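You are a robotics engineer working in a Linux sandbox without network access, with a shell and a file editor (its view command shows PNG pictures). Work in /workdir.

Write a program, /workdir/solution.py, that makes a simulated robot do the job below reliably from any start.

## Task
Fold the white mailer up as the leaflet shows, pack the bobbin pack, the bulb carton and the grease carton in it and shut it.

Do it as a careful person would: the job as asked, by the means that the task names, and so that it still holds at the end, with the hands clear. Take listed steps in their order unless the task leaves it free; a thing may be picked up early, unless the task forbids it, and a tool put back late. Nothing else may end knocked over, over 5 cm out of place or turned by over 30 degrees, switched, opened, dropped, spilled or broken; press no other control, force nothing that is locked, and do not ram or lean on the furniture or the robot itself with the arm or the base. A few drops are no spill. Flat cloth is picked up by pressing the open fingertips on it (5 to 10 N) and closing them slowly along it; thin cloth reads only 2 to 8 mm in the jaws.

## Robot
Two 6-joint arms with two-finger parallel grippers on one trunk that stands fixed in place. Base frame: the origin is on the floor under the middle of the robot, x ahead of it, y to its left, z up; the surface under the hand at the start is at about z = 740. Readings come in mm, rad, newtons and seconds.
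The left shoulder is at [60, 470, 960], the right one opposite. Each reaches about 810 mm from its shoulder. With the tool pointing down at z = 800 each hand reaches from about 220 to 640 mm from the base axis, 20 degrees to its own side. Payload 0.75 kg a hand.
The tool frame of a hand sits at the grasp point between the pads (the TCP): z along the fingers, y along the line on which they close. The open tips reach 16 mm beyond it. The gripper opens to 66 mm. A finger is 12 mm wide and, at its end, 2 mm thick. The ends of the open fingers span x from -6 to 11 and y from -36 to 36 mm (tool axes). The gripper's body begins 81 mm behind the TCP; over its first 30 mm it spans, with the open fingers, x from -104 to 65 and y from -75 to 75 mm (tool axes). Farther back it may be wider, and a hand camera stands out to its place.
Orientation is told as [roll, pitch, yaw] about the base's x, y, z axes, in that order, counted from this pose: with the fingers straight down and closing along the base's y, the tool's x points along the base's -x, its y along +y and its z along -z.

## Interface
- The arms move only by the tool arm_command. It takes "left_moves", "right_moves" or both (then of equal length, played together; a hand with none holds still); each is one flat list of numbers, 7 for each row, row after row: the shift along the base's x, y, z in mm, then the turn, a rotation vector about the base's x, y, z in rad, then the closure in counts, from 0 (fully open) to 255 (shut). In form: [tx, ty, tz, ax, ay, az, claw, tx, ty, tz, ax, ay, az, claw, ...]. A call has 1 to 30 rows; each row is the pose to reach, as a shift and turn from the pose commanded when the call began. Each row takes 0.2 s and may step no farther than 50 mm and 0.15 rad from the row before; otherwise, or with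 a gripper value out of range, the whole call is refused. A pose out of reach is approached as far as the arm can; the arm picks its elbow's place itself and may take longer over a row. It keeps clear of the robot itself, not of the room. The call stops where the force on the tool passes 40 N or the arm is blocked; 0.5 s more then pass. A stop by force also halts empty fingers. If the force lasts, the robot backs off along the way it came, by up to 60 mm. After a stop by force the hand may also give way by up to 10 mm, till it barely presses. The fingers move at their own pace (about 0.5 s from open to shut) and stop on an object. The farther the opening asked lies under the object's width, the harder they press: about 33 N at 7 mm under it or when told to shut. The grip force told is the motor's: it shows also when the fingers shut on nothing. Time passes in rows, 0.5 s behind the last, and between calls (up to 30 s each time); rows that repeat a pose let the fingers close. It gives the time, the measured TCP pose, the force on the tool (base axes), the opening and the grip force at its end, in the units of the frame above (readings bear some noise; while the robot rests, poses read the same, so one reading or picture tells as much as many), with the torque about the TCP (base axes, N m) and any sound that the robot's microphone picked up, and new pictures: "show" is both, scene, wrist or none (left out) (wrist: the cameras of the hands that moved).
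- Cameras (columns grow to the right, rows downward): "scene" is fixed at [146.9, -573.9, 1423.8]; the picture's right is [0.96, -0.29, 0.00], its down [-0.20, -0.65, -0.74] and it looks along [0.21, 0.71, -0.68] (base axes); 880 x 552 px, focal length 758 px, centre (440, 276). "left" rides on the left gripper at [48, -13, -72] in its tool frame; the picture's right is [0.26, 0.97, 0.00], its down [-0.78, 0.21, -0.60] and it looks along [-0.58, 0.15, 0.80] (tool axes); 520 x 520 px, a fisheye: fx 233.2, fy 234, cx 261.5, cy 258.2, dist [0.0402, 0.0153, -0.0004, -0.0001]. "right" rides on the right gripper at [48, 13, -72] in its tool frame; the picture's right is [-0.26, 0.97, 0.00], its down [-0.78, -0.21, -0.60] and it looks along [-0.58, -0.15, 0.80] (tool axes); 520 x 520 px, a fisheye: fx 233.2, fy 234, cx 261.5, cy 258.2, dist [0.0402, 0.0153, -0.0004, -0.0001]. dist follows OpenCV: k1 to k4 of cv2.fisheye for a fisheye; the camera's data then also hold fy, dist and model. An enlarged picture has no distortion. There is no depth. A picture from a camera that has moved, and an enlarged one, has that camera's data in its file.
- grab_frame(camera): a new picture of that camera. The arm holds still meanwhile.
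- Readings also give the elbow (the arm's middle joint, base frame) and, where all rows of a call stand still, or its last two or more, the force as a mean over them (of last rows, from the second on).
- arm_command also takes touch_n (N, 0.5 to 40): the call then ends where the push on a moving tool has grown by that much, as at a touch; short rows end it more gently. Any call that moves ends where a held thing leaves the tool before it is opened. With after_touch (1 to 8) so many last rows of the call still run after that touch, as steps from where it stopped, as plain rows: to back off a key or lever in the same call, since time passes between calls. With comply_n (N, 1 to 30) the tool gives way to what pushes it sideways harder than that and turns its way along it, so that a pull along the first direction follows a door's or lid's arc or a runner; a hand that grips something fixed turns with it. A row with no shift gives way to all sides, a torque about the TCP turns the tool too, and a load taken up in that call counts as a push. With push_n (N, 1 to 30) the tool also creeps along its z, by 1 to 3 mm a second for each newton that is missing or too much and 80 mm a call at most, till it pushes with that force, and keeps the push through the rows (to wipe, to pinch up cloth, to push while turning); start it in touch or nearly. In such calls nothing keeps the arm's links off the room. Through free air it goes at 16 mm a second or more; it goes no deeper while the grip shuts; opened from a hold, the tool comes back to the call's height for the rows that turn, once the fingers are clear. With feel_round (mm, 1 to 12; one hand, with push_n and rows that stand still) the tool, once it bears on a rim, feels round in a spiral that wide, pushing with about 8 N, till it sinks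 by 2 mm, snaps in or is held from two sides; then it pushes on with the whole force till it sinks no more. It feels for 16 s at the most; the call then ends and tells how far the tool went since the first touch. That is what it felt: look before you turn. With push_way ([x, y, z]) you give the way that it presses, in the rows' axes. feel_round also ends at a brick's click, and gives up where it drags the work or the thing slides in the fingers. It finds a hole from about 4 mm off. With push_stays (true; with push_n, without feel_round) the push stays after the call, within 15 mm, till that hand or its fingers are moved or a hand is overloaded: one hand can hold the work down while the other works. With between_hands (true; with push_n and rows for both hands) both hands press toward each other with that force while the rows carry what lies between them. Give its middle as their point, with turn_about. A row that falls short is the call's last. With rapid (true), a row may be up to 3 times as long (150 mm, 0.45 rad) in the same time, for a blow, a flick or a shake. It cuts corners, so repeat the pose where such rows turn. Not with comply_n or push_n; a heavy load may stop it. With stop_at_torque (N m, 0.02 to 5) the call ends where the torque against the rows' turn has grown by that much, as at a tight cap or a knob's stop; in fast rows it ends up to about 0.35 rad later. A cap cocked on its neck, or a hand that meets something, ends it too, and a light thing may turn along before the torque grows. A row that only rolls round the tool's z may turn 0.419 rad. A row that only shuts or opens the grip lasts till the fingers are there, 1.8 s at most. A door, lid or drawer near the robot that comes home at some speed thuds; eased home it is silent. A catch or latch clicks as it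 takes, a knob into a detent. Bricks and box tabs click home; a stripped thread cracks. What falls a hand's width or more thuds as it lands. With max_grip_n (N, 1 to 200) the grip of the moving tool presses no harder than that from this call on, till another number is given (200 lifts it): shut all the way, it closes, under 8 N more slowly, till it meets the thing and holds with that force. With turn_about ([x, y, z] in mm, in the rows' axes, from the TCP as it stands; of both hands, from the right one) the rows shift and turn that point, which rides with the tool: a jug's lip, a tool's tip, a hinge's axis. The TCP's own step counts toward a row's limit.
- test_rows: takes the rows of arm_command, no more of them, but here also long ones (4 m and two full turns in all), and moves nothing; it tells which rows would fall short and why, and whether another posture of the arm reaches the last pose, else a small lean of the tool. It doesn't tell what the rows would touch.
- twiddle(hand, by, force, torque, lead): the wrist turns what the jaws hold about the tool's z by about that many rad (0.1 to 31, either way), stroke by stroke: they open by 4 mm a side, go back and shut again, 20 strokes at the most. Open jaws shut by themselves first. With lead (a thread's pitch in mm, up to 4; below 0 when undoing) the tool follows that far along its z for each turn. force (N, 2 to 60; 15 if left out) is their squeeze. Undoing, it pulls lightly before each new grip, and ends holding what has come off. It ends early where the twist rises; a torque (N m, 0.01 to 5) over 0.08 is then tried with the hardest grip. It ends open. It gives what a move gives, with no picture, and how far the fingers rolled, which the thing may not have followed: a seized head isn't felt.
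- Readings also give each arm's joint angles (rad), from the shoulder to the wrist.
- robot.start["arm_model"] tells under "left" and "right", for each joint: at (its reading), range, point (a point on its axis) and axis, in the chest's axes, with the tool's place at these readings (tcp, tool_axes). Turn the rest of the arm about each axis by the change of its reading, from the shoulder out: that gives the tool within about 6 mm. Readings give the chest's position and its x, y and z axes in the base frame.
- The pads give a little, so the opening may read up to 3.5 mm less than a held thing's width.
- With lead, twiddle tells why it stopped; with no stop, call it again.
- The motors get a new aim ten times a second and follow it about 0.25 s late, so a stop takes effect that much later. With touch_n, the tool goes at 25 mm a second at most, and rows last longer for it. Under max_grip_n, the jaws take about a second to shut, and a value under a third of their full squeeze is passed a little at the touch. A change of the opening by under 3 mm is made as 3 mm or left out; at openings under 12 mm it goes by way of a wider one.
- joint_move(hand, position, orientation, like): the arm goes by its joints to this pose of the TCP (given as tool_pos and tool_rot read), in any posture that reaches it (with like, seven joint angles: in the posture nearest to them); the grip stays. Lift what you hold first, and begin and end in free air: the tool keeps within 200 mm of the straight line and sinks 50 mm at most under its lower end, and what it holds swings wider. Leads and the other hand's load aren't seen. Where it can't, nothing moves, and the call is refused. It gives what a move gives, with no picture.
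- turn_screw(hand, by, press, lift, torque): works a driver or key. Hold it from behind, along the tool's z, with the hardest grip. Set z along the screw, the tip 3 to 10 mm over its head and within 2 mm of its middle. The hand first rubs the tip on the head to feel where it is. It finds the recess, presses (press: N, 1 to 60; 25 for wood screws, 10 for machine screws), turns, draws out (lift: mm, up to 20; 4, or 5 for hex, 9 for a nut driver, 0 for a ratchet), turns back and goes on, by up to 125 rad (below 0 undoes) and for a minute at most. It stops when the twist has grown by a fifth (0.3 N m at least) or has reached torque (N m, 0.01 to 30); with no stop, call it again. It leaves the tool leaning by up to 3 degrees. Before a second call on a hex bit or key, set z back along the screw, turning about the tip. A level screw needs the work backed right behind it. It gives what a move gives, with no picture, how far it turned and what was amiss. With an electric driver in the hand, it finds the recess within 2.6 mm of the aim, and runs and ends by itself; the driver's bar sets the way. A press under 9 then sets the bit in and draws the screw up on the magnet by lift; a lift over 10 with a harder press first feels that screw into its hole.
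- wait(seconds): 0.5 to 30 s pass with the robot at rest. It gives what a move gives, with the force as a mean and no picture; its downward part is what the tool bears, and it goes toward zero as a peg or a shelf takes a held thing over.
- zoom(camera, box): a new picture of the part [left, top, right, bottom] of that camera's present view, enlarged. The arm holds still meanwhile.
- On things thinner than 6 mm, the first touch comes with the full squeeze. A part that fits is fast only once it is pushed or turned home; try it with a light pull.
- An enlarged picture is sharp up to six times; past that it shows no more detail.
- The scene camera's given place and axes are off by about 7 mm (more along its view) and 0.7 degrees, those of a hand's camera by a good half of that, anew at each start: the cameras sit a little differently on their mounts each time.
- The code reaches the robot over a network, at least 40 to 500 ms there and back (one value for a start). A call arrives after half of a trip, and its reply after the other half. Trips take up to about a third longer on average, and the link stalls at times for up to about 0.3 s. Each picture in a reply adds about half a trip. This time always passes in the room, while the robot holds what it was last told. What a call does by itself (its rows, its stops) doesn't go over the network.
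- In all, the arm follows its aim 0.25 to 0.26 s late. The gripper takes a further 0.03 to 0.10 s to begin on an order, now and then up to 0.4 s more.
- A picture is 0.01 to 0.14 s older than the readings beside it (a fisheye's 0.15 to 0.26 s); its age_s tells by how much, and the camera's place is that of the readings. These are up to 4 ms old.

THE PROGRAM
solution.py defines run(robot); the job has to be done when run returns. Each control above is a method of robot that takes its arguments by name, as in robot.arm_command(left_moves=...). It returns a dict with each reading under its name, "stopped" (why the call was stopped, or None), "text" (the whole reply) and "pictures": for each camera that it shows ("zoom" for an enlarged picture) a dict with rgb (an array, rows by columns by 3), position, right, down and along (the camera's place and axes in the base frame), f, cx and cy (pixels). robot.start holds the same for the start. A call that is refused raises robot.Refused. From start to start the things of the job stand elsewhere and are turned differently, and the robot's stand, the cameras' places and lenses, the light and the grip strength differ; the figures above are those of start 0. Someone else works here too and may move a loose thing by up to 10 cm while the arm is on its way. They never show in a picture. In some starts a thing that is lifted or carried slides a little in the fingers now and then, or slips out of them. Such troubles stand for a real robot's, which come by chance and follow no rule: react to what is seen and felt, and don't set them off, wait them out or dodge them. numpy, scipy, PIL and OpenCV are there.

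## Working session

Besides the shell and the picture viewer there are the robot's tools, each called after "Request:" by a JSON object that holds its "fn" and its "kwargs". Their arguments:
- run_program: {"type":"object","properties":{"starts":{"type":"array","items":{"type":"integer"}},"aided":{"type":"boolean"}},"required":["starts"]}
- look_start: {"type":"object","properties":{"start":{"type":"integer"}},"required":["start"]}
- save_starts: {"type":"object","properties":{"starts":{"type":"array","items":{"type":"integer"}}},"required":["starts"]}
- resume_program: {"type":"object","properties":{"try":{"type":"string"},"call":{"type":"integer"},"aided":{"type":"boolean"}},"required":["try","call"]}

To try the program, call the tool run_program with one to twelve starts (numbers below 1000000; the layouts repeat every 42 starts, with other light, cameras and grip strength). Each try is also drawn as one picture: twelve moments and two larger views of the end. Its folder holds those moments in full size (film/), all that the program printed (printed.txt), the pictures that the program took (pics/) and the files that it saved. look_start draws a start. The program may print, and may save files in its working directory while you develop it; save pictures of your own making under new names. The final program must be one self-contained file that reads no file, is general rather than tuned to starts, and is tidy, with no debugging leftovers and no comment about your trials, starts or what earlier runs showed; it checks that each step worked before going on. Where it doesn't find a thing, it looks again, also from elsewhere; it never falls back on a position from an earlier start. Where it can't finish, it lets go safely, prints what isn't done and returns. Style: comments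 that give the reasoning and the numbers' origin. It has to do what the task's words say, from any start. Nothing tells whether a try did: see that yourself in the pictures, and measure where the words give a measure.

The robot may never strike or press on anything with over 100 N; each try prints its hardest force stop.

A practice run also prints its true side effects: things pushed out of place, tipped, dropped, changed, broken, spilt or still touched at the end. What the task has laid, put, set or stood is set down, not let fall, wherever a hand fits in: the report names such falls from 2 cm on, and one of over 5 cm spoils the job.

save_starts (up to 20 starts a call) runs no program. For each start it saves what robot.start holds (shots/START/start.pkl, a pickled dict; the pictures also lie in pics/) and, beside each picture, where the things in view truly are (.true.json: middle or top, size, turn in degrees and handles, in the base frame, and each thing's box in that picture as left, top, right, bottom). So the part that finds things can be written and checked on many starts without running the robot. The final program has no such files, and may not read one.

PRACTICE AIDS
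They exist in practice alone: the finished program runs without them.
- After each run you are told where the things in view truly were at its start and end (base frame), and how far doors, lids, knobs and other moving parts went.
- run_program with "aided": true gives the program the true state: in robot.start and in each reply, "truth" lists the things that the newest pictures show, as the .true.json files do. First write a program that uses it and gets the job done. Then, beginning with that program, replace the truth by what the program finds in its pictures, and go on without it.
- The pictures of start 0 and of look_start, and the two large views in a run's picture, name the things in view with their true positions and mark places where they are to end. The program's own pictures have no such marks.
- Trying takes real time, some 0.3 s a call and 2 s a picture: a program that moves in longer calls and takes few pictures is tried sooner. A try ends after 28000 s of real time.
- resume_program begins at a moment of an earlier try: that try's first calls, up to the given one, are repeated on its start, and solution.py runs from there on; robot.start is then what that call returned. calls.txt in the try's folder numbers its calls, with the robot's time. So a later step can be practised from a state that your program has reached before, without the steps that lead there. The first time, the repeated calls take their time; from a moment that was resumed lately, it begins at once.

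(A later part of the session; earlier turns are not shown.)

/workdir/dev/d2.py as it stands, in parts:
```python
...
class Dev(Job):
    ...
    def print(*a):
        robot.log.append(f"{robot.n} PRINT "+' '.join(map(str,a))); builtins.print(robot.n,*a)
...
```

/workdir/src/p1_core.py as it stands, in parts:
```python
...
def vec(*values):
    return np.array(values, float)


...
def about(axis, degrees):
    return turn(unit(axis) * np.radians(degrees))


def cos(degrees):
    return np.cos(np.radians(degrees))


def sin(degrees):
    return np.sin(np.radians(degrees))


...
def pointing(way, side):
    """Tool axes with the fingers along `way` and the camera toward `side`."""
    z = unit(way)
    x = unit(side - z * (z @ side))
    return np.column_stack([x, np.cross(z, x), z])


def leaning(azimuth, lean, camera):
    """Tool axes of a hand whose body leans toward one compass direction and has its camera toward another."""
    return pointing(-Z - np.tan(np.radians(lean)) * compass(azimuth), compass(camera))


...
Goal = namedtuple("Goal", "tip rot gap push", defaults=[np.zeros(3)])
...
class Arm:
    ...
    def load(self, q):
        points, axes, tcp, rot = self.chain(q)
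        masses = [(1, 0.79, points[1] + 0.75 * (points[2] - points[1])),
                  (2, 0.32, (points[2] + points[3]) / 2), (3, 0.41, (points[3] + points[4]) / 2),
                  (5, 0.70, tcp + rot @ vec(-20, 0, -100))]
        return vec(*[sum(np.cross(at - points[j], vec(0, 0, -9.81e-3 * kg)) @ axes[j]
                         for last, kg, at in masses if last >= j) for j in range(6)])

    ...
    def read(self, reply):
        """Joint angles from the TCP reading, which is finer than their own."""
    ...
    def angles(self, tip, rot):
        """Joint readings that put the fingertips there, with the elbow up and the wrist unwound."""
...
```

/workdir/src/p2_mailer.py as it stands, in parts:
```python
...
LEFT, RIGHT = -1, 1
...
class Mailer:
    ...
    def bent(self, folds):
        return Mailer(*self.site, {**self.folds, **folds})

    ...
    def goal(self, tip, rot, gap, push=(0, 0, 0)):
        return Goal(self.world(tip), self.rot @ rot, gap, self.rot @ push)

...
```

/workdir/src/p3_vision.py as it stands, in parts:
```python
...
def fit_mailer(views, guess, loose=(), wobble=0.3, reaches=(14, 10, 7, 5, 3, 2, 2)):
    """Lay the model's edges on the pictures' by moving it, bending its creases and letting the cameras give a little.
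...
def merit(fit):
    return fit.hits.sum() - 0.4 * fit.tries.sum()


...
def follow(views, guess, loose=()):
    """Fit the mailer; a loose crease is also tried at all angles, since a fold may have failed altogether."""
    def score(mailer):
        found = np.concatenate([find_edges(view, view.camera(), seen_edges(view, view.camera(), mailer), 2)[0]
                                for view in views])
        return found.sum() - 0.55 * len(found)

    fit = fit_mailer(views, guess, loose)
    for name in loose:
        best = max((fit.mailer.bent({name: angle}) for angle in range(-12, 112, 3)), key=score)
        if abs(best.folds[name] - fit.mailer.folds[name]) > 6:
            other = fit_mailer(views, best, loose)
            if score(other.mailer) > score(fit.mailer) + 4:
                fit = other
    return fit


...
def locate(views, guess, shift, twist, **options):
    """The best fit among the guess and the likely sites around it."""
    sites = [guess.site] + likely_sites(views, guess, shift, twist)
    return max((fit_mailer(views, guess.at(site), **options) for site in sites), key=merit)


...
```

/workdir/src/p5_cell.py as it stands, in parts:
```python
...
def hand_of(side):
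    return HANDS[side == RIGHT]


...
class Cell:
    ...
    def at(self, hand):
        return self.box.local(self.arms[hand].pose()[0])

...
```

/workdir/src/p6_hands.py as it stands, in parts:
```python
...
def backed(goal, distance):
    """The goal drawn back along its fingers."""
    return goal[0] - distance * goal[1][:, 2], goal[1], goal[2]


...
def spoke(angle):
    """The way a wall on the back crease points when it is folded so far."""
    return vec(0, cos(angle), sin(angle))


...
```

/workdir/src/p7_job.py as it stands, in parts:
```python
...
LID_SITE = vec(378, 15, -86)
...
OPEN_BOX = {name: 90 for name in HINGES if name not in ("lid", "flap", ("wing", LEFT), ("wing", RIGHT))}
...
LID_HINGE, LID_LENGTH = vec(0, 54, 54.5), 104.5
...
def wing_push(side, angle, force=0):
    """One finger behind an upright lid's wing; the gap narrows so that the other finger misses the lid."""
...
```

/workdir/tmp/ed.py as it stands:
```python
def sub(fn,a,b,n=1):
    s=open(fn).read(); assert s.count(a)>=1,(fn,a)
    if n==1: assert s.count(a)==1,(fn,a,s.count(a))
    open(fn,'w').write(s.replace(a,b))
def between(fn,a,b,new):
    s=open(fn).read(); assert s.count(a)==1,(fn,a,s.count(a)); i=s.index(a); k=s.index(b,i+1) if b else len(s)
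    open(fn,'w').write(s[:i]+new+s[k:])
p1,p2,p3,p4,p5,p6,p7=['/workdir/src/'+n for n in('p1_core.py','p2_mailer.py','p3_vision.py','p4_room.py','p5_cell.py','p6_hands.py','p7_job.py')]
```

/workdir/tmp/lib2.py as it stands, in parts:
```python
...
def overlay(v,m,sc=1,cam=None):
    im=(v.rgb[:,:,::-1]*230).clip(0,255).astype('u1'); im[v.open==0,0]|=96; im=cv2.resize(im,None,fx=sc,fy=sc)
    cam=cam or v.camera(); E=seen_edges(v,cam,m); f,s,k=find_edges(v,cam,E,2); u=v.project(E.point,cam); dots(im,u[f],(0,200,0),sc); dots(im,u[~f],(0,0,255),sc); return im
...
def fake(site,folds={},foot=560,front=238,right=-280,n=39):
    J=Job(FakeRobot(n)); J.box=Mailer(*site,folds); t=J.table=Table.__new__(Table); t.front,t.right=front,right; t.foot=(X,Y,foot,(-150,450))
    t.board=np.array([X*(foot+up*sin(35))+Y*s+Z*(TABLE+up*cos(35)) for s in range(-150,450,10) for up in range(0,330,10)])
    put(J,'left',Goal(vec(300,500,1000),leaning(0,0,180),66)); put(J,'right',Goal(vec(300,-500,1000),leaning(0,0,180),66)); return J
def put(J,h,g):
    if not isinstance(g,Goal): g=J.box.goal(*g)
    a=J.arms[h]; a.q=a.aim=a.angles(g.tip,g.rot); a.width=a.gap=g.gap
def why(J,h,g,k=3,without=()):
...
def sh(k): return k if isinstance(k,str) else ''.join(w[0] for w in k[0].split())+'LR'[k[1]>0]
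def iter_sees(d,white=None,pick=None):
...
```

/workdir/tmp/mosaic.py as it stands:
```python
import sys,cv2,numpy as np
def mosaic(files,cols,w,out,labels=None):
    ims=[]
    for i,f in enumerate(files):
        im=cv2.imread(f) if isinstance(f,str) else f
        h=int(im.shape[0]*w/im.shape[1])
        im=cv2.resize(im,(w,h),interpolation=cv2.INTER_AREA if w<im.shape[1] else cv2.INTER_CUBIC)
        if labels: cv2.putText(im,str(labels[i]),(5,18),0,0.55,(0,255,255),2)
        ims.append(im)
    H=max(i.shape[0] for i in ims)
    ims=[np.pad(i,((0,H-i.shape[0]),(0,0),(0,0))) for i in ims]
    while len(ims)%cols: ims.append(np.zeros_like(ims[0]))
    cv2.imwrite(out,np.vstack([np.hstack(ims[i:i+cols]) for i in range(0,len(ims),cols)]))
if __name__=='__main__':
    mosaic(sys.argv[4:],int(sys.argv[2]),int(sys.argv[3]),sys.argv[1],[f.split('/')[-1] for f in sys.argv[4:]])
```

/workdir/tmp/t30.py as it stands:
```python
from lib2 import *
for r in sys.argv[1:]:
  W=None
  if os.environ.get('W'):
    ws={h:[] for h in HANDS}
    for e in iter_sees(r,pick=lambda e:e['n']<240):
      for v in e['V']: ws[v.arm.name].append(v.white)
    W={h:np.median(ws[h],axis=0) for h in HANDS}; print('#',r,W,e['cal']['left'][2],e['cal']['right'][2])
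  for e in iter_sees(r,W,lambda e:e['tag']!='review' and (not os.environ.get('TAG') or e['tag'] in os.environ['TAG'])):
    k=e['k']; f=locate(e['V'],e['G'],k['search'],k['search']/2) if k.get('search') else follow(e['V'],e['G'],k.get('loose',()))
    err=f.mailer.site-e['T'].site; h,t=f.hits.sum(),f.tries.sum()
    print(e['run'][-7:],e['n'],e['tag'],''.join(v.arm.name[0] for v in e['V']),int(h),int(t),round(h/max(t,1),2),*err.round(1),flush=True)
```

```bash
cd /workdir/tmp; export OMP_NUM_THREADS=1 OPENBLAS_NUM_THREADS=1; (W=1 timeout 400 python3 t30.py 093_start0 093_start1 093_start7 > v1.txt &  W=1 timeout 400 python3 t30.py 093_start2 093_start4 > v2.txt; wait); grep -h '^#' v1.txt v2.txt; cat v1.txt v2.txt | grep -v '^#' | python3 -c "
import sys,collections,numpy as np
D=collections.defaultdict(list)
for l in sys.stdin:
    p=l.split(); D[p[2]].append([float(x) for x in p[6:]])
    if float(p[6])<0.62 or max(abs(float(x)) for x in p[7:9])>4.5: print(l.strip())
for k,v in D.items():
    v=np.array(v); print(k,len(v),v[:,0].min(),v[:,0].mean().round(2),np.sqrt((v[:,1:]**2).mean(0)).round(1))
"
```

```text
# 093_start0 {'left': array([246. , 236.3, 220.1], dtype=float32), 'right': array([245.5, 245.3, 237.5], dtype=float32)} [248.6 240.5 226.6] [254.8 254.8 254.3]
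# 093_start1 {'left': array([217.9, 217. , 200.5], dtype=float32), 'right': array([217.1, 209.2, 199. ], dtype=float32)} [238.2 239.6 226.1] [241.1 237.4 233.1]
# 093_start7 {'left': array([238.5, 232.1, 224.1], dtype=float32), 'right': array([241. , 232.3, 221.5], dtype=float32)} [241.  236.2 228. ] [254.8 254.3 246.7]
# 093_start2 {'left': array([245.8, 244.7, 234.6], dtype=float32), 'right': array([243.5, 242.4, 230.4], dtype=float32)} [252.1 253.2 248.3] [254.9 254.8 254.9]
# 093_start4 {'left': array([234.8, 241.2, 236.2], dtype=float32), 'right': array([242.1, 229.4, 216.5], dtype=float32)} [231.6 238.6 234.7] [254.4 246.7 237.2]
_start0 469 pack r 69 102 0.68 6.5 -5.1 -0.8
_start0 502 take_flap l 109 145 0.75 2.1 -6.5 0.5
_start0 536 fold_wing l 189 233 0.81 -0.9 -4.7 -1.1
_start1 549 fold_wing r 133 141 0.94 -0.9 4.7 -0.1
_start1 558 fold_wing r 110 207 0.53 21.9 6.7 0.6
_start1 655 tuck lr 244 291 0.84 4.6 1.7 0.0
_start7 177 start_back_wall lr 128 287 0.45 7.4 1.6 -3.9
_start7 453 pack r 80 101 0.79 4.7 -4.1 0.7
_start7 485 take_flap l 108 143 0.76 1.0 -5.9 -0.4
_start2 531 take_flap l 89 144 0.62 1.0 5.0 -0.3
_start2 554 take_flap r 158 283 0.56 -5.5 1.0 3.5
_start2 571 fold_wing l 129 172 0.75 -3.4 -4.6 -1.1
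_start2 576 grab r 99 133 0.74 0.3 5.0 -0.3
_start2 767 shut lr 45 195 0.23 32.0 5.2 0.2
_start4 683 shut lr 277 347 0.8 -2.1 -4.9 -0.2
drag 69 0.8 0.91 [1.  0.8 0.5]
take_wing 10 0.87 0.95 [1.8 1.  0.3]
nip_wing 5 0.83 0.91 [1.7 0.7 0.4]
start_back_wall 5 0.45 0.86 [3.3 0.8 1.8]
nip_front_wall 14 0.96 0.97 [1.  0.9 0.5]
front_wall 10 0.68 0.87 [1.  1.  0.5]
lift_back_wall 10 0.78 0.82 [0.9 0.9 0.5]
press_back_wall 10 0.73 0.84 [0.7 1.1 0.4]
ear 40 0.67 0.87 [0.8 0.7 0.4]
grab 18 0.69 0.84 [1.9 2.2 0.5]
square_lid 10 0.69 0.78 [1.  1.3 0.4]
roll_wall 10 0.9 0.96 [1.8 2.1 0.8]
pack 15 0.68 0.89 [2.5 2.  0.7]
take_flap 16 0.56 0.76 [1.8 3.8 1.1]
fold_wing 22 0.53 0.82 [4.9 2.9 0.8]
prefold 5 0.81 0.85 [0.9 1.1 0.5]
tuck 16 0.77 0.86 [2.2 2.  0.6]
shut 12 0.23 0.7 [9.3 3.6 0.4]
```

```bash
cd /workdir; grep -n "SEE start_back_wall" runs/093_start*/log.txt; cat tmp/t15.py; cat tmp/brief.py; cat lf.sh lg.sh
```

```text
runs/093_start0/log.txt:158:184 SEE start_back_wall err [-0.2 -0.1 -0.1] wL56/52
runs/093_start1/log.txt:165:193 SEE start_back_wall err [0.8 0.2 0.5] 
runs/093_start2/log.txt:163:187 SEE start_back_wall err [-0.8  0.6  0.4] 
runs/093_start38/log.txt:202:232 SEE start_back_wall err [1.4 0.7 0.4] wL57/52
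runs/093_start4/log.txt:158:186 SEE start_back_wall err [0.7 0.7 0.1] 
runs/093_start7/log.txt:150:177 SEE start_back_wall err [ 0.2  0.1 -0.6] 
from lib2 import *
want=[a.split(':') for a in sys.argv[3:]]; ims=[];L=[]
for r in sorted({w[0] for w in want}):
  for e in load_sees(r):
    for w in want:
      if w[0]==r and int(w[1])==e['n']:
        for v in e['V']:
            if len(w)<3 or v.arm.name[0] in w[2]: ims.append(overlay(v,e['T'])); L.append(f"{r}:{e['n']}{v.arm.name[0]} {e['tag']}")
mosaic(ims,int(sys.argv[1]),int(sys.argv[2]),'/workdir/tmp/m.png',L)
import sys,re,glob
# brief.py run [from to]: changes of folds by >=6 deg, SEE errors that are large, stops and prints
run=sys.argv[1]; a=int(sys.argv[2]) if len(sys.argv)>2 else 0; b=int(sys.argv[3]) if len(sys.argv)>3 else 9999
for d in sorted(glob.glob(f'/workdir/runs/{run}*')):
    print('##',d.split('/')[-1]); last={}; cur=''
    for L in open(d+'/log.txt'):
        L=L.rstrip(); w=L.split(); n=int(w[0])
        if not a<=n<=b: continue
        L=re.sub(r'\[ +','[',re.sub(r' +',' ',L))
        if w[1]=='==': print(cur); cur=f'{n} =={w[2]} {" ".join(w[-2:])}:'
        elif w[1]=='SEE':
            e=[float(x) for x in re.search(r'err \[(.*?)\]',L).group(1).split()]; rest=L.split(']')[1].strip()
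            rest=' '.join(r for r in rest.split() if abs(float(re.search(r'(-?\d+)/',r).group(1))-float(r.split('/')[1]))>9)
            if max(map(abs,e))>3.5 or abs(e[2])>2 or rest: cur+=f' <{n} {w[2]} {",".join(f"{x:.0f}" for x in e)} {rest}>'
        elif w[1] in('!','PRINT'): cur+=f' ({n} {" ".join(w[2:])[:70]})'
        elif w[1]=='FIND': pass
        else:
            m=re.search(r' t(\d+) (.*)$',L) or re.search(r' t(\d+)()$',L)
            if not m: continue
            F={k:int(v) for k,v in re.findall(r'([a-zA-Z]+)(-?\d+)',m.group(2))}; F['tilt']=int(m.group(1))
            if w[1] in sys.argv[4:] or w[1] in ('unhold','let_go','leave_flap','withdraw','put'):
                ch=[f'{k}{F.get(k,0)}' for k in {**last,**F} if abs(F.get(k,0)-last.get(k,0))>=4]
                if ch: cur+=f' {n}:'+','.join(ch); last.update({k:F.get(k,0) for k in {**last,**F} if abs(F.get(k,0)-last.get(k,0))>=4})
    print(cur)
#!/bin/bash
# like lg.sh, without the finished side walls
./lg.sh $1 $2 $3 300 | sed -E -e 's/ (fe|be|o|t|i)[LR][0-9]+(\/[0-9]+)?//g; s/ front(89|90|91)//; s/ back(90|91) / /; s/ t0 / /' | cut -c1-${4:-160}
#!/bin/bash
# lg.sh run from to [width]
d=$(ls -d /workdir/runs/$1* | head -1); [ -d /workdir/runs/$1 ] && d=/workdir/runs/$1
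awk -v a=$2 -v b=$3 '($1+0>=a && $1+0<=b)' $d/log.txt | sed -e 's/\. / /g; s/\.\]/]/g; s/\[ */[/g; s/  */ /g; s/-0\([] ]\)/0\1/g; s/ \]/]/g' | cut -c1-${4:-170}
```

```bash
cd /workdir/tmp; cat > t33.py <<'E'
from lib2 import *
ims=[];L=[]
W={'left':vec(238.5,232.1,224.1),'right':vec(241.,232.3,221.5)}
for w in (W,None):
  for e in iter_sees('093_start7',w,lambda e:e['n']==177):
    f=follow(e['V'],e['G'],e['k'].get('loose',())); print(f.hits.sum(),f.tries.sum(),f.mailer.site-e['T'].site,e['G'].site-e['T'].site,{sh(k):(round(e['G'].folds[k]),round(v),round(e['T'].folds[k])) for k,v in f.mailer.folds.items() if abs(v)>2})
    for v in e['V']: ims.append(overlay(v,f.mailer)); L.append(v.arm.name)
mosaic(ims,2,480,'/workdir/tmp/m.png',L)
E
timeout 100 python3 t33.py
```

```text
126.0 287.0 [ 7.3  1.6 -4. ] [13.   1.  -6.5] {'back': (41, 36, 39), 'wL': (52, 56, 52)}
127.0 288.0 [ 7.2  1.6 -3.9] [13.   1.  -6.5] {'back': (41, 36, 39), 'wL': (52, 56, 52)}
```

View /workdir/tmp/m.png

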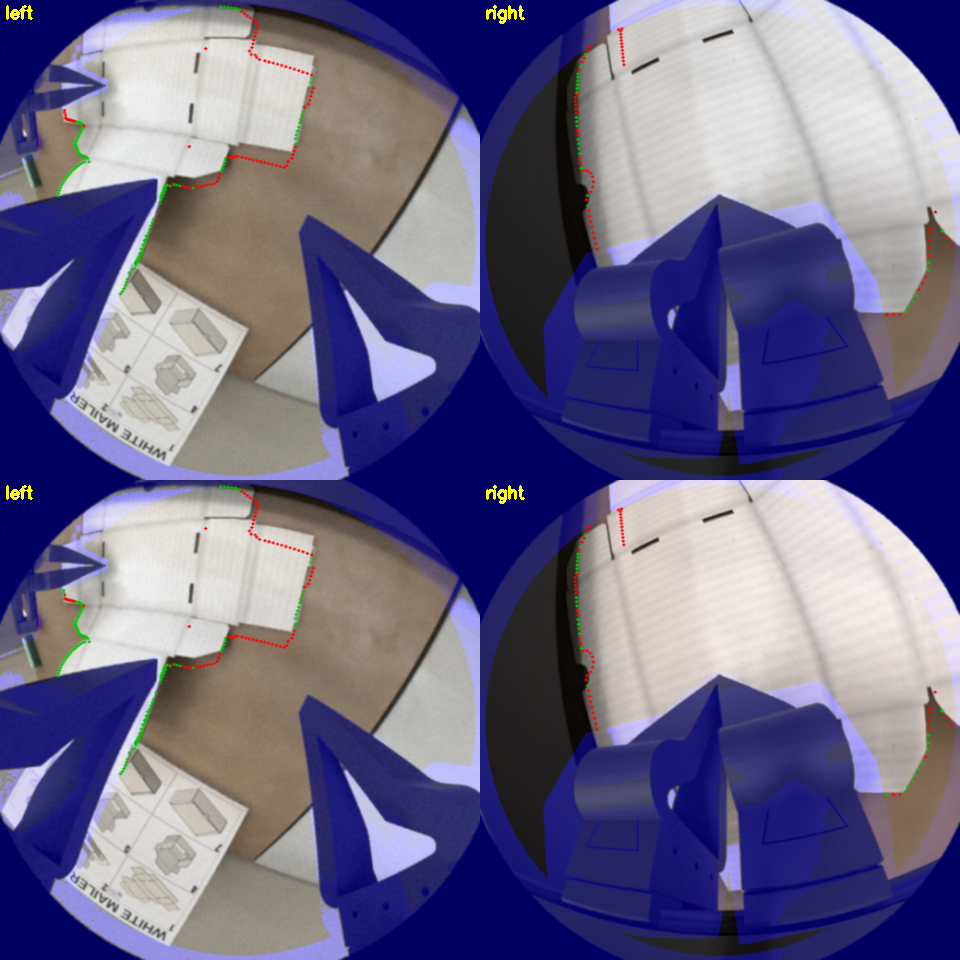

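```bash
cd /workdir; ./lg.sh 093_start7 160 180 200
```

```text
160 nip_wing l[-94.1 169.6 10.1] g40 F[-7 0 -6] [-1 0 -1] t0 wL8
161 nip_wing l[-77.9 170.8 38.1] g40 F[-8 -3 -1] [-1 1 -1] t0 wL51
162 nip_wing l[-102.8 162.6 9.9] g40 F[2 2 3] [-1 1 -1] t0 wL22
162 SEE nip_wing err [3 0.1 -0.5] 
165 take_wing l[-103.7 166.6 6.2] g40 F[-4 -9 3] [-3 0 1] t0 wL22
166 take_wing l[-61 168.1 21.8] g40 F[-8 -8 4] [-3 0 1] t0 wL72
167 take_wing l[-72.9 168.6 18.4] g2 F[-5 -7 2] [-3 0 1] t0 wL89
168 unhold r[50.4 123.1 19.3] g66 F[-12 11 -6] [-3 -1 1] t0 wL89
169 start_back_wall r[43.5 -6 13.7] g0 F[-8 6 -6] [-3 -1 1] t0 wL90
170 start_back_wall r[45.4 -6.1 5.5] g0 F[2 -2 15] [-3 0 1] t0 wL90
171 start_back_wall l[-76 136.5 78.9] g2 F[7 8 -8] [-6 0 2] t0 back31 lid2 wL89
172 start_back_wall l[-79.5 33.2 117.5] g2 F[-1 7 6] [-12 0 6] t0 back79 lid4 wL85
174 start_back_wall l[-74.6 -4.3 139.2] g40 F[6 3 -4] [-12 0 7] t0 back39 lid5 wL52
175 unhold r[45.9 -12.1 23.6] g0 F[-8 4 -6] [-13 -1 7] t0 back39 wL52
176 start_back_wall l[-139.8 10.4 148.2] g55 F[6 4 -2] [-13 -1 7] t0 back39 wL52
177 start_back_wall l[-190.9 20.3 149.8] g64 F[3 6 -1] [-13 -1 7] t0 back39 wL52
177 SEE start_back_wall err [0.2 0.1 -0.6] 
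179 == 3 the front wall
180 drag r[122.1 2.6 57.9] g66 F[-8 6 -5] [0 0 1] t0 back39 wL52
180 SEE drag err [1.2 -0.3 -0.8] 
```

```bash
cd /workdir/tmp; cat > e1.py <<'E'
exec(open('/workdir/tmp/ed.py').read())
sub(p3,"""    fit = fit_mailer(views, guess, loose)
    for name in loose:
""","""    fit = fit_mailer(views, guess, loose)
    if fit.hits.sum() < 0.7 * fit.tries.sum():       # it may have slid farther than the search for edges reaches
        other = locate(views, guess.at(fit.mailer.site), 24, 12, loose=loose)
        if merit(other) > merit(fit) + 10:
            fit = other
    for name in loose:
""")
E
python3 e1.py; cat > tab.py <<'E'
import sys,collections,numpy as np
D=collections.defaultdict(list)
for l in sys.stdin:
    if l[0]=='#': continue
    p=l.split(); D[p[2]].append([float(x) for x in p[6:]])
    if float(p[6])<0.62 or max(abs(float(x)) for x in p[7:9])>4.5: print(l.strip())
print('; '.join(f"{k} {len(v)} {np.min(v,0)[0]} {np.sqrt((np.array(v)[:,1:]**2).mean(0)).round(1)}" for k,v in D.items()))
E
export OMP_NUM_THREADS=1 OPENBLAS_NUM_THREADS=1; (W=1 timeout 500 python3 t30.py 093_start0 093_start1 093_start7 > v1.txt &  W=1 timeout 500 python3 t30.py 093_start2 093_start4 > v2.txt; wait); cat v1.txt v2.txt | python3 tab.py
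```

```text
_start0 502 take_flap l 109 145 0.75 2.1 -6.5 0.5
_start0 536 fold_wing l 189 233 0.81 -0.9 -4.7 -1.1
_start1 549 fold_wing r 133 141 0.94 -0.9 4.7 -0.1
_start1 558 fold_wing r 106 183 0.58 0.2 5.0 -0.3
_start1 655 tuck lr 244 291 0.84 4.6 1.7 0.0
_start7 453 pack r 80 101 0.79 4.7 -4.1 0.7
_start7 485 take_flap l 108 143 0.76 1.0 -5.9 -0.4
_start2 531 take_flap l 106 146 0.73 1.9 -5.2 0.3
_start2 554 take_flap r 158 283 0.56 -5.5 1.0 3.5
_start2 571 fold_wing l 129 172 0.75 -3.4 -4.6 -1.1
_start2 576 grab r 99 133 0.74 0.3 5.0 -0.3
_start4 683 shut lr 277 347 0.8 -2.1 -4.9 -0.2
drag 69 0.8 [1.  0.8 0.5]; take_wing 10 0.87 [1.8 1.  0.3]; nip_wing 5 0.83 [1.7 0.7 0.4]; start_back_wall 5 0.84 [0.5 0.4 0.3]; nip_front_wall 14 0.96 [1.  0.9 0.5]; front_wall 10 0.68 [1.  1.  0.5]; lift_back_wall 10 0.78 [0.9 0.9 0.5]; press_back_wall 10 0.73 [0.7 1.1 0.4]; ear 40 0.67 [0.8 0.7 0.4]; grab 18 0.73 [1.9 2.3 0.5]; square_lid 10 0.69 [1.  1.3 0.4]; roll_wall 10 0.9 [1.8 2.1 0.8]; pack 15 0.79 [1.9 1.6 0.7]; take_flap 16 0.56 [1.8 3.8 1.1]; fold_wing 22 0.58 [1.6 2.7 0.8]; prefold 5 0.81 [0.9 1.1 0.5]; tuck 16 0.77 [2.2 2.  0.6]; shut 12 0.62 [1.4 3.4 0.4]
```

```bash
cd /workdir; ./lf.sh 093_start2 519 770 150 | awk 'NR<=75'
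```

```text
519 FIND grease carton [343.3 103.5 124.4] err [-1.7 1.5] local [-43.5 6.9 13]
519 == 13 the lid's right wing
520 grab r[17.7 -34 150.8] g34 F[-3 10 1] [3 -3 0] back90
521 grab r[59.2 -59.5 68.1] g31 F[-1 1 2] [3 -3 0] back90
521 SEE grab err [-2.8 3.4 -0.4]
523 grab r[34.7 -55.7 38.8] g31 F[2 -10 3] [3 -3 0] back90
524 grab r[31.9 -56.7 38.5] g31 F[-1 7 -1] [3 -3 0] back90
525 grab r[31.9 -58 37.8] g3 F[-4 12 -1] [-1 -5 0] back90
526 carry r[32.8 -60.4 39] g3 F[-2 7 -2] [-2 -7 0] t1 back90
527 carry r[33.9 -57.6 37.4] g3 F[-1 3 1] [-3 -6 0] back90
528 let_go r[33.9 -57.6 37.4] g3 F[-2 3 2] [-3 -6 0] back90
529 let_go r[56.3 -58.7 74.3] g30 F[-6 6 -4] [-2 -5 0] back90
530 take_flap l[-135.4 43 205.1] g41 F[-4 -7 1] [-2 -5 0] back90
531 take_flap l[-98.1 53.3 210.4] g38 F[-4 -8 2] [-2 -5 0] back90
531 SEE take_flap err [1 4.8 -0.2]
533 take_flap l[-43.7 52.3 188.5] g38 F[-6 -7 3] [-1 -5 0] back90
534 take_flap l[-41.3 52.4 186.7] g38 F[-5 -6 2] [-1 -5 0] back90
535 take_flap l[-41 52.7 186.5] g38 F[-1 0 -6] [-1 -5 0] back90
536 take_flap l[-42.3 51.1 186.2] g38 F[5 8 -4] [-1 -5 0] back90
537 take_flap l[-42.2 50.6 187.2] g38 F[-1 -1 -6] [-1 -5 0] back90
538 take_flap l[-40.9 53.9 187.5] g2 F[-3 -7 4] [2 -7 0] back90
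539 fold_wing r[111.8 50 182.7] g42 F[3 -12 1] [2 -7 0] back90
540 fold_wing r[131.1 91.1 122.5] g45 F[-1 1 3] [2 -7 0] back90
541 fold_wing r[82.7 91 106.6] g45 F[7 -16 4] [2 -7 0] back90
541 SEE fold_wing err [0.2 0.8 0]
543 fold_wing r[89.8 75.1 107.8] g45 F[-6 16 -6] [-1 0 -1] wR5
544 fold_wing r[92 62.8 107.8] g45 F[-3 15 -5] [-6 2 -3] wR13
545 fold_wing r[89.5 52.3 107.9] g42 F[1 13 -5] [-7 3 -4] wR34
546 fold_wing r[63.3 38.4 106.9] g45 F[-2 10 -6] [-4 1 -1] flap2 wR105
547 fold_wing r[55 42.6 106.1] g35 F[-3 9 -6] [-2 1 0] t1 flap2 wR125
548 fold_wing r[46.5 49.3 105.7] g18 F[7 -10 4] [-1 1 0] lid-2 flap2 wR153
550 fold_wing r[177.9 44.9 138.3] g46 F[-3 9 -5] [-1 1 0] lid-2 flap3 wR92
550 SEE fold_wing err [-0.5 1.1 0] wR87/92
552 leave_flap l[-41.6 54.1 188.1] g2 F[-4 -4 2] [1 -6 0] wR92
553 leave_flap l[-133.4 54 225.3] g34 F[4 7 -4] [1 -6 0] wR92
553 == 14 the lid's left wing
554 take_flap r[98 54.5 208] g37 F[1 -1 -6] [1 -6 0] wR92
554 SEE take_flap err [-5.6 1.1 3.5] wR87/92
556 take_flap r[43 62 185.6] g37 F[4 -10 2] [6 -1 -4] wR92
557 take_flap r[41.2 60.9 187.8] g37 F[-3 13 -4] [6 -1 -4] wR92
558 take_flap r[41.3 58.8 187.9] g37 F[-1 0 -1] [6 -1 -4] wR92
559 take_flap r[42.2 60.8 186.4] g37 F[4 -10 1] [6 -1 -4] wR92
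560 take_flap r[42.8 56.4 186.2] g2 F[-2 8 5] [4 -5 0] wR92
561 fold_wing l[-133.3 89.8 122.7] g46 F[-2 -8 2] [4 -5 0] wR92
562 fold_wing l[-81.3 91.3 107.3] g46 F[-5 -8 4] [3 -5 0] wR92
562 SEE fold_wing err [-2.6 -2.3 -0.6] wR87/92
564 fold_wing l[-88 74.5 107.1] g46 F[4 8 -5] [3 2 1] wL16 wR92
565 fold_wing l[-91.7 60.8 107] g46 F[3 10 -6] [3 2 1] wL42 wR92
566 fold_wing l[-84.3 46.8 106.9] g43 F[2 9 -6] [3 2 1] wL70 wR92
567 fold_wing l[-69.4 45.7 106.2] g46 F[3 8 -5] [3 2 1] wL100 wR92
568 fold_wing l[-56.1 42.9 106.6] g35 F[3 5 -7] [3 2 1] wL126 wR92
569 fold_wing l[-45.5 46.4 105.9] g19 F[-7 -6 2] [2 1 1] wL154 wR92
571 fold_wing l[-177.4 43.2 137] g44 F[4 6 -5] [3 1 1] wL92 wR92
571 SEE fold_wing err [-3.4 -4.5 -1] wL88/92 wR88/92
573 leave_flap r[43.3 54.6 186.6] g2 F[-6 11 -4] [4 -5 0] wL92 wR92
574 leave_flap r[135.6 54.6 225.6] g34 F[-3 12 -3] [3 -5 0] wL92 wR92
574 == 15 creasing the tuck flap
575 withdraw l[-388 9.8 189.7] g65 F[1 7 -1] [3 -5 0] wL92 wR92
576 grab r[57.5 -57.5 76.6] g31 F[0 0 2] [3 -5 0] wL92 wR92
576 SEE grab err [-1.3 4.1 -0.2] wL88/92
578 grab r[32.7 -55.6 39.4] g31 F[6 -6 4] [1 -4 0] wL92 wR98
579 grab r[32 -56.3 38.9] g31 F[6 -5 2] [1 -4 0] wL92 wR99
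580 grab r[31.5 -57.9 39] g3 F[3 -2 2] [-3 -4 0] wL92 wR100
581 carry r[32.4 -59.2 39.9] g3 F[-2 2 -7] [-5 -5 0] wL92 wR100
582 carry r[30 -57.2 38.8] g3 F[7 -5 7] [-2 -3 0] wL92 wR100
583 let_go r[29.6 -57.1 38.8] g3 F[7 -6 5] [-2 -2 0] wL92 wR100
584 let_go r[56.7 -59.7 75.7] g30 F[-6 5 -4] [-2 -1 0] wL92 wR92
585 take_flap r[97.5 55.9 208.8] g36 F[0 1 3] [-2 -1 0] wL92 wR92
585 SEE take_flap err [0.1 1.7 -0.4] wL88/92
587 take_flap r[43.3 52.8 187.4] g36 F[5 -9 2] [0 -2 0] wL92 wR92
588 take_flap r[41.7 53.4 187.7] g36 F[5 -8 2] [0 -2 0] wL92 wR92
589 take_flap r[42.1 54.8 186] g36 F[5 -9 1] [0 -2 0] wL92 wR92
590 take_flap r[41.1 53 187.7] g36 F[-3 5 -1] [0 -2 0] wL92 wR92
591 take_flap r[41.5 55.8 187.4] g36 F[-5 11 -2] [0 -2 0] wL92 wR92
592 take_flap r[42.1 54.7 187.1] g2 F[-1 3 7] [-1 -2 -1] wL92 wR92
```

```bash
cd /workdir; ./lf.sh 093_start2 593 650 150 | sed 's/ wL92//; s/ wR92//'; echo; python3 tmp/brief.py 093_start1 520 760
```

```text
593 prefold l[-216.4 73.4 121.8] g8 F[-3 -9 2] [-1 -2 0]
594 prefold l[-188.2 91 110.7] g0 F[-3 -9 3] [-1 -2 0]
595 prefold r[41.8 31.5 175.3] g2 F[1 0 8] [16 -1 0] lid10 flap40
596 prefold r[41.2 23.9 160.2] g2 F[0 2 6] [17 0 0] lid10 flap73
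598 prefold r[43.1 3.2 152.2] g2 F[-1 4 4] [17 -2 0] back92 lid20 flap68
599 prefold r[43.7 -32.6 134.7] g2 F[0 3 4] [16 -3 0] t4 back92 lid36 flap58
600 prefold r[42.6 -57.1 104.4] g2 F[4 -3 8] [13 -2 0] t5 back92 lid55 flap48
602 prefold r[42.2 -28.9 146.5] g2 F[1 -3 -1] [5 -2 0] lid33 flap45
603 leave_flap r[42.2 -28.8 146.8] g2 F[0 -3 0] [5 -2 0] t1 lid33 flap45
604 leave_flap r[134.7 -65.5 153.3] g34 F[-3 3 -6] [5 -1 0] lid33 flap42
604 SEE prefold err [1.7 0.8 -0.2]
606 == 16 shutting the lid
607 tuck l[-98.3 84.4 63] g0 F[-6 -10 4] [-2 -1 0] lid32 flap42
608 tuck l[-12.1 67.7 40.5] g0 F[-9 -13 5] [-2 -1 0] lid32 flap42
609 tuck l[-11.9 67.9 42] g0 F[9 15 -6] [-2 -1 0] lid32 flap42
610 tuck l[-12.8 66.1 42.4] g0 F[-9 -13 5] [-2 -1 0] lid32 flap42
611 tuck l[-11.4 67.4 42] g0 F[-9 -12 4] [-2 -1 0] lid32 flap42
612 tuck l[-12.2 56 42.5] g0 F[8 13 -7] [-4 -2 1] lid32 flap42
612 SEE tuck err [2.3 0 -0.9]
615 tuck r[78 -40.9 184.4] g37 F[4 -8 2] [-3 0 1] lid32 flap42
616 tuck r[8.7 -9 171.9] g40 F[13 -12 -3] [-3 0 1] lid32 flap42
617 tuck r[8.1 -8 172.5] g40 F[15 -14 -3] [-3 0 1] lid32 flap42
618 tuck r[-10.3 -8.5 150.4] g40 F[16 -12 -2] [-3 0 1] lid32 flap42
618 SEE tuck err [-0.7 1.4 0.1]
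620 tuck r[-12.3 -18.4 127.2] g40 F[-16 14 1] [1 1 0] lid46 flap43
621 tuck r[-12.6 -37.5 103.7] g40 F[-14 12 -1] [1 1 0] lid58 flap43
622 tuck l[-12.6 59.3 45.1] g0 F[8 13 -6] r[-17.4 -39 99.9] g37 F[-10 6 1] [0 2 -1] lid62 flap53
623 tuck l[-14.4 60.9 42.9] g0 F[0 4 2] r[-16.3 -36.5 97.7] g33 F[-11 0 1] [1 2 -1] lid67 flap54
624 tuck l[-16.9 66.5 42.3] g0 F[5 15 -3] r[-16.9 -33.8 97.1] g29 F[-8 -4 3] [6 5 1] t1 lid69 flap60
625 tuck l[-16.7 66.9 42.5] g0 F[6 20 -7] r[-16.2 -34.6 94.2] g29 F[-4 -7 5] [7 4 2] lid71 flap61
626 tuck l[-16.7 67 44.8] g0 F[7 19 -7] r[-13.8 -37.9 79] g29 F[-2 -9 6] [8 4 3] lid79 flap63
627 tuck l[-16.8 67.2 45.2] g0 F[1 13 -2] r[-12.7 -39.3 69.7] g28 F[0 -8 8] [8 3 4] lid84 flap63 wL90
628 tuck l[-14.6 61.1 40.8] g0 F[-4 -5 3] r[-12.1 -40.6 74.1] g35 F[2 -1 -4] [2 4 6] lid81 flap43 wL89
629 tuck l[-68.7 75.8 54.4] g0 F[7 11 -7] [3 4 6] lid81 flap43 wL89
630 tuck r[-11 -47.7 81.9] g47 F[10 -9 2] [4 4 6] lid75 flap42 wL89
631 shut r[-10.8 -49.3 73.6] g47 F[-4 4 4] [4 4 6] lid81 flap42 wL89
632 shut r[-10.5 -50.1 67.4] g47 F[-2 2 4] [4 4 6] lid86 flap42 wL89
633 shut r[-11.4 -49.6 65.2] g46 F[-3 3 12] [5 5 6] lid87 flap34 wL89
634 shut r[-11.4 -49.6 64.9] g46 F[5 -3 11] [5 5 6] lid87 flap31 wL89
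635 shut r[-11.4 -49.6 64.8] g46 F[8 -6 14] [5 5 6] lid87 flap30 wL89
636 shut r[-11 -49.4 64.3] g46 F[5 -4 15] [5 5 6] lid87 flap28 wL89
638 shut r[-11.2 -50 110.9] g47 F[2 -1 -5] [4 5 6] lid59 flap33 wL89
638 SEE shut err [-1.9 -4.2 -0.8] flap90/33
640 PRINT Trying again: the lid panel stands at 58 degrees only.
641 get_clear l[-102.8 114 84.9] g0 F[0 -1 -5] [2 4 1] lid58 flap33 wL89
642 get_clear r[-5.4 -41.5 168.3] g47 F[0 -1 -4] [2 4 1] lid54 flap33 wL89
643 lookout l[-194.2 22.5 223.6] g0 F[7 8 0] [2 4 1] lid54 flap33 wL89
644 lookout l[-255.7 -33.1 309.1] g0 F[5 5 4] [2 4 1] lid54 flap33 wL89
645 lookout r[92.6 -92.1 298.4] g5 F[-5 5 2] [2 4 1] lid54 flap33 wL89
646 lookout r[98.2 -98.2 309.1] g0 F[-7 6 2] [2 4 1] lid54 flap33 wL89
642 SEE review err [0.2 0 -0.4]
649 tuck l[-158.1 39.8 160.1] g0 F[-5 -8 0] [0 0 0] lid54 flap33 wL89
650 tuck l[-98.3 85.4 61.5] g0 F[-4 -9 4] [0 0 0] lid54 flap33 wL89

## 093_start1
 520:front89,back89,feL90,beL90,oL90,tL80,iL99,feR90,beR90,oR90,tR87,iR92
528 ==13 right wing: <531 grab 2,3,1 tL90/80 iL89/99> <541 take_flap 0,-3,0 tL90/80 iL89/99> <549 fold_wing -1,5,-0 tL90/80 iL89/99> <558 fold_wing 22,6,0 tL90/80 iL89/99 wR2/25> 560:wR25 (561 Trying again: the right wing panel stands at 2 degrees only.) <563 review 2,-0,0 tL90/80 iL89/99> <572 grab 1,-1,-0 tL90/80 iL89/99> <585 take_flap -0,-4,2 tL90/80 iL89/99> <595 fold_wing -1,3,-0 tL90/80 iL89/99> <604 fold_wing 0,3,0 tL90/80 iL89/99> 606:wR94
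607 ==14 left wing: <608 take_flap -0,4,1 tL90/80 iL89/99> <615 fold_wing 0,-0,1 tL90/80 iL89/99> <624 fold_wing 2,0,1 tL90/80 iL89/99> 626:wL90
627 ==15 tuck flap: <628 take_flap -0,4,0 tL90/80 iL89/99> 645:lid31,flap47 <646 prefold 1,1,1 tL90/80 iL89/99>
648 ==16 the lid: <655 tuck 5,2,0 tL90/80 iL89/99> <661 tuck -1,4,-0 iL89/99> <681 shut 0,-2,-0 flap90/102> (683 Trying again: the lid panel stands at 69 degrees only.) <693 shut -0,4,0 > <702 shut -0,0,1 lid100/70 flap90/102> 705:lid70,flap102 (707 1:52 2:152 3:195 4:236 5:276 6:295 7:332 8:357 9:402 10:446 11:465 12:)
```

```bash
cd /workdir/tmp; cat > t32.py <<'E'
from lib2 import *
def crest2(side,gap=0,lid=0,flap=0,x=42,r=28,lean=68):
    crease = LID_HINGE + LID_LENGTH * spoke(90 + lid); folded = about(X, lid + flap)
    return crease + folded @ (side * x, 0, r), folded @ pointing(-vec(side * sin(lean), 0, cos(lean)), Z), gap
J=fake(LID_SITE,{**OPEN_BOX,('wing',RIGHT):88,('wing',LEFT):88},foot=560)
h='right'
for x,r,lean in ((46,32,65),(46,32,70)):
  print(x,r,lean)
  for lid,flap,gap in ((0,0,36),(5,50,0),(10,102,0),(29,80,0),(48,58,0),(28,60,30)):
      J.box=J.box.bent({'flap':flap,'lid':lid}); g=crest2(RIGHT,gap,lid,flap,x,r,lean)
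      try: q=np.degrees(J.arms[h].angles(*J.box.goal(*g)[:2])).round()
      except Unfinished: q=None
      w=why(J,h,g,5); print('  ',lid,flap,q,' | '.join(x for x in w.split(' | ') if 'flap' not in x)[:90])
for side in (LEFT,RIGHT):
  h,o=hand_of(side),hand_of(-side); print('holder',h)
  for x,r,lean in ((-22,22,45),(-10,22,50),(0,22,55),(-22,22,35)):
      put(J,'left',Goal(vec(300,500,1000),leaning(0,0,180),66)); put(J,'right',Goal(vec(300,-500,1000),leaning(0,0,180),66))
      J.box=J.box.bent({'flap':0,'lid':0,('wing',LEFT):0,('wing',RIGHT):0}); g=crest2(side,0,0,0,x,r,lean); put(J,h,g); w=why(J,h,g,5)
      print(x,r,lean,np.degrees(J.arms[h].q).round(),' | '.join(x for x in w.split(' | ') if 'flap' not in x)[:70],[[s for s in why(J,o,wing_push(-side,a),30).split(' | ') if 'other' in s][0].split(':')[1] for a in (-35,0,90,150)], why(J,h,backed(g,60),1))
E
timeout 200 python3 t32.py
```

```text
46 32 65
   0 0 [32. 32. 91. 81. 54. 66.] f+@22-lid:35 | limit:40 | q5:41 | f-@22-(wing,1):43
   5 50 [ 40.  26. 116. 133.  46. -30.] f-@32-(wing,1):26 | f-@22-lid:28 | q5:33 | limit:44
   10 102 [  43.   44.  117.  152.   82. -101.] f-@32-(wing,1):0 | rail@90-(outer,1):23 | limit:24 | f-@22-lid:25
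   29 80 [  46.   43.  122.  156.   85. -101.] f-@32-(wing,1):12 | limit:20 | rail@90-(outer,1):25 | rail@90-(front ear,1):28
   48 58 [  50.   46.  125.  160.   88. -101.] rail@120-table:10 | limit:15 | motor@240-slab:15 | f-@32-(wing,1):22
   28 60 [ 47.  35. 126. 157.  71. -80.] f-@32-(wing,1):11 | limit:19 | f-@22-lid:32 | rail@90-(outer,1):42
46 32 70
   0 0 [32. 33. 93. 88. 56. 60.] f+@22-lid:33 | limit:39 | f-@32-(wing,1):40 | q5:44
   5 50 [ 38.  28. 114. 128.  52. -27.] f-@32-(wing,1):23 | f-@22-lid:26 | q5:39 | limit:44
   10 102 [ 40.  43. 115. 144.  80. -98.] f-@32-(wing,1):2 | f-@22-lid:22 | limit:28 | rail@90-(outer,1):28
   29 80 [ 44.  43. 121. 148.  82. -99.] f-@32-(wing,1):12 | f-@22-lid:26 | limit:28 | rail@90-(outer,1):28
   48 58 [  47.   45.  124.  152.   86. -100.] rail@120-table:13 | f-@32-(wing,1):20 | limit:24 | f-@22-lid:26
   28 60 [ 44.  35. 124. 148.  71. -77.] f-@32-(wing,1):10 | limit:28 | f-@22-lid:30 | rail@90-(outer,1):42
holder left
-22 22 45 [ 41.  31.  81.  47.  43. 107.] f+@22-lid:28 | q5:30 | d405@110-(wing,-1):35 | limit:41 ['90', '88', '71', '49'] f-@22-flap:28
-10 22 50 [39. 29. 88. 59. 41. 94.] f+@22-lid:26 | q5:28 | d405@110-(wing,-1):33 | limit:43 ['99', '96', '81', '60'] f+@22-flap:23
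0 22 55 [37. 28. 93. 71. 41. 82.] f+@22-lid:24 | q5:28 | d405@110-(wing,-1):31 | limit:44 ['99', '99', '89', '69'] f-@22-flap:24
-22 22 35 [ 44.  33.  72.  30.  51. 123.] f+@22-lid:32 | span:36 | limit:38 | q5:38 ['89', '87', '71', '48'] f+@22-flap:39
holder right
-22 22 45 [ 43.  39.  68.  45.  51. 107.] f-@22-lid:28 | span:30 | limit:33 | d405@110-(wing,1):35 ['90', '88', '71', '49'] f+@22-flap:28
-10 22 50 [41. 37. 74. 54. 49. 97.] f+@22-lid:26 | d405@110-(wing,1):33 | limit:35 | q5:36 ['99', '96', '81', '60'] f+@22-flap:23
0 22 55 [39. 35. 79. 64. 48. 86.] f+@22-lid:24 | d405@110-(wing,1):31 | q5:35 | limit:36 ['99', '99', '89', '69'] f+@22-flap:24
-22 22 35 [ 45.  42.  57.  30.  60. 121.] span:19 | limit:30 | f-@22-lid:32 | q5:48 ['89', '87', '71', '48'] span:22
```

```bash
cd /workdir/tmp; cat > t34.py <<'E'
import pickle,glob,numpy as np,sys
for r in sorted(glob.glob(f'/workdir/runs/{sys.argv[1]}*')):
  for k in range(11,18):
    try: d=pickle.load(open(f'{r}/{k}.pkl','rb'))
    except FileNotFoundError: continue
    T=d['truth']; m=T['white mailer']; a=np.radians(m['yaw']); R=np.array([[np.cos(a),np.sin(a)],[-np.sin(a),np.cos(a)]]); s=''
    for n,t in T.items():
      if any(w in n for w in('bobbin','bulb','grease')):
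        p=R@(np.array(t['centre'][:2])-m['centre'][:2])
        if abs(p[0])<80 and abs(p[1])<60: s+=f" {n.split()[-2][:3]} {p[0]:.0f},{p[1]:.0f},z{t['centre'][2]-740:.0f} y{(t['yaw']-m['yaw']+45)%90-45:.0f} t{t['tilt']}"
    if k in (13,15,16,17): print(r[-7:],k,s)
E
python3 t34.py 093; cd ..; ./lf.sh 093_start1 662 705 170 | sed 's/ wL9[0-9]//'
```

```text
_start0 13  bob 7,5,z11 y0 t0 bul 51,3,z16 y0 t0 gre -44,7,z13 y2 t0
_start0 15  bob 6,7,z11 y1 t0 bul 50,4,z16 y0 t0 gre -45,9,z13 y2 t0
_start0 16  bob 6,4,z11 y1 t0 bul 50,2,z16 y0 t0 gre -45,6,z13 y2 t0
_start0 17  bob 7,6,z11 y1 t0 bul 54,6,z16 y3 t0 gre -50,9,z13 y-1 t0
_start1 13  bob 3,4,z11 y3 t0 bul 49,5,z16 y16 t90 gre -53,7,z13 y1 t0
_start1 15  bob 4,8,z11 y5 t0 bul 50,10,z16 y13 t90 gre -53,9,z13 y2 t0
_start1 16  bob 5,6,z11 y5 t0 bul 51,8,z16 y26 t90 gre -53,8,z13 y2 t0
_start1 17  bob 5,7,z11 y5 t0 bul 51,12,z16 y32 t90 gre -60,11,z13 y0 t0
_start2 13  bob 3,6,z11 y0 t0 bul 49,2,z16 y-1 t0 gre -48,6,z13 y0 t0
_start2 15  bob 4,8,z11 y1 t0 bul 50,2,z16 y-1 t0 gre -48,9,z13 y-1 t0
_start2 16  bob 4,5,z11 y1 t0 bul 50,1,z16 y0 t0 gre -49,6,z13 y0 t0
_start4 13  bob 5,7,z11 y1 t0 bul 47,8,z16 y1 t0 gre -47,7,z13 y1 t0
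_start4 15  bob 5,8,z11 y1 t0 bul 49,5,z16 y-1 t0 gre -47,9,z13 y1 t0
_start4 16  bob 6,8,z11 y0 t0 bul 50,4,z16 y-1 t0 gre -46,8,z13 y0 t0
_start4 17  bob 6,16,z11 y-1 t0 bul 56,6,z16 y1 t0 gre -52,10,z13 y-2 t0
_start7 13  bob 3,8,z11 y1 t0 bul 49,4,z16 y-1 t0 gre -48,-0,z13 y1 t0
_start7 15  bob 3,9,z11 y1 t0 bul 49,7,z16 y-1 t0 gre -48,2,z13 y1 t0
_start7 16  bob 2,6,z11 y2 t0 bul 49,4,z16 y-1 t0 gre -48,-1,z13 y2 t0
_start7 17  bob 1,8,z11 y1 t0 bul 52,6,z16 y1 t0 gre -53,2,z13 y-1 t0
663 tuck r[-11.5 -19.5 125.8] g40 F[-13 12 -1] [1 -3 -1] lid46 flap46 wR94
664 tuck r[-12.5 -38 103.3] g40 F[-12 10 0] [2 -3 -1] lid57 flap46 wR94
665 tuck l[-13.3 61.5 47.5] g0 F[-2 0 -3] r[-14 -40.8 98.9] g38 F[-10 4 -1] [0 -2 -1] lid60 flap59 wR94
666 tuck l[-14.1 62.1 41.2] g0 F[1 8 1] r[-13.4 -33.6 96.7] g33 F[-10 2 0] [0 -2 -1] lid58 flap93 wR94
667 tuck l[-13.6 61.7 44.4] g0 F[7 16 -6] r[-12.8 -27.1 98.7] g28 F[-8 0 1] [0 -2 0] lid55 flap117 wR94
668 tuck l[-13.4 60.9 43.1] g0 F[6 15 -6] r[-11.8 -29.1 93.7] g28 F[-2 -3 6] [0 -3 1] lid59 flap118 wR94
669 tuck l[-10.9 56.1 42] g0 F[5 13 -6] r[-7.5 -28.1 82.6] g28 F[1 -3 6] [-4 -5 3] lid60 flap132 wR94
670 tuck l[-8.3 55.3 44.7] g0 F[-5 -3 3] r[-7.1 -32.2 71.2] g28 F[-1 0 5] [-5 -5 3] lid68 flap130 wR94
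671 tuck l[-8 60.2 49.4] g0 F[-1 -2 2] r[-11.8 -40.1 76.5] g35 F[0 0 -4] [-8 -1 3] lid66 flap108 wR94
672 tuck l[-67.3 75.8 56.2] g0 F[7 10 -6] [-8 -1 3] lid66 flap108 wR94
673 tuck r[-11.3 -46.7 85.5] g44 F[10 -8 3] [-9 -2 2] lid69 flap103 wR94
674 shut r[-11.4 -47.7 84.5] g46 F[-4 5 13] [-9 -2 2] lid70 flap103 wR93
675 shut r[-11.6 -47.4 84.1] g46 F[0 2 19] [-9 -2 2] lid70 flap103 wR93
676 shut r[-12.9 -46.4 83.8] g46 F[4 -1 25] [-9 -1 2] lid71 flap102 wR94
677 shut r[-13.1 -46 83.6] g45 F[1 2 27] [-9 -1 2] lid71 flap102 wR94
678 shut r[-13.3 -45.7 83.4] g45 F[5 0 27] [-9 -1 2] lid72 flap101 wR94
679 shut r[-13.2 -45.5 83.4] g46 F[11 -6 28] [-9 -1 2] lid72 flap101 wR94
681 shut r[-10.4 -52.2 108.8] g47 F[0 1 -5] [-12 -3 3] lid69 flap102 wR94
681 SEE shut err [0.2 -1.8 -0.1] flap90/102
683 PRINT Trying again: the lid panel stands at 69 degrees only.
684 get_clear l[-107.9 124.2 89.8] g0 F[0 -1 -5] [0 2 0] lid69 flap102 wR94
685 get_clear r[-3.8 -28.4 169.1] g66 F[-1 0 -5] [0 2 0] lid69 flap102 wR94
686 lookout l[-200.1 34.3 225.5] g0 F[6 8 0] [0 2 0] lid69 flap102 wR94
687 lookout l[-252.8 -22.6 310.7] g0 F[6 5 4] [0 2 0] lid69 flap102 wR94
688 lookout r[95.6 -71.9 300.3] g5 F[-10 7 4] [0 2 0] lid69 flap102 wR94
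689 lookout r[101.6 -76.4 310.3] g0 F[-10 6 3] [0 2 0] lid69 flap102 wR94
685 SEE review err [1.2 0.5 0]
692 shut r[-0.8 -50 136.9] g42 F[10 -9 0] [-1 -1 0] lid69 flap102 wR94
693 shut r[-10.8 -47.4 116.9] g45 F[10 -10 0] [-1 -1 0] lid69 flap102 wR94
693 SEE shut err [0 4.5 0.1]
695 shut r[-9.7 -49.1 88.6] g46 F[-1 2 17] [1 -3 0] lid72 flap101 wR94
696 shut r[-12 -48.4 88.3] g45 F[2 1 21] [2 -1 0] lid72 flap101 wR94
697 shut r[-15.4 -46.7 88] g45 F[0 3 27] [2 2 0] lid72 flap101 wR95
698 shut r[-15.4 -46.5 87.8] g45 F[0 2 30] [2 2 0] lid72 flap101 wR95
699 shut r[-15.4 -46.2 87.6] g45 F[-1 3 31] [2 3 0] lid72 flap100 wR96
700 shut r[-15.3 -46.3 87.6] g45 F[0 2 31] [2 3 0] lid73 flap100 wR96
702 shut r[-10 -53.1 110.6] g47 F[-3 2 -4] [-1 -1 0] lid70 flap102 wR94
702 SEE shut err [0 0.4 0.6] lid100/70 flap90/102
705 withdraw l[-363 30.2 190.2] g66 F[2 1 4] [0 0 -1] lid70 flap102 wR94
```

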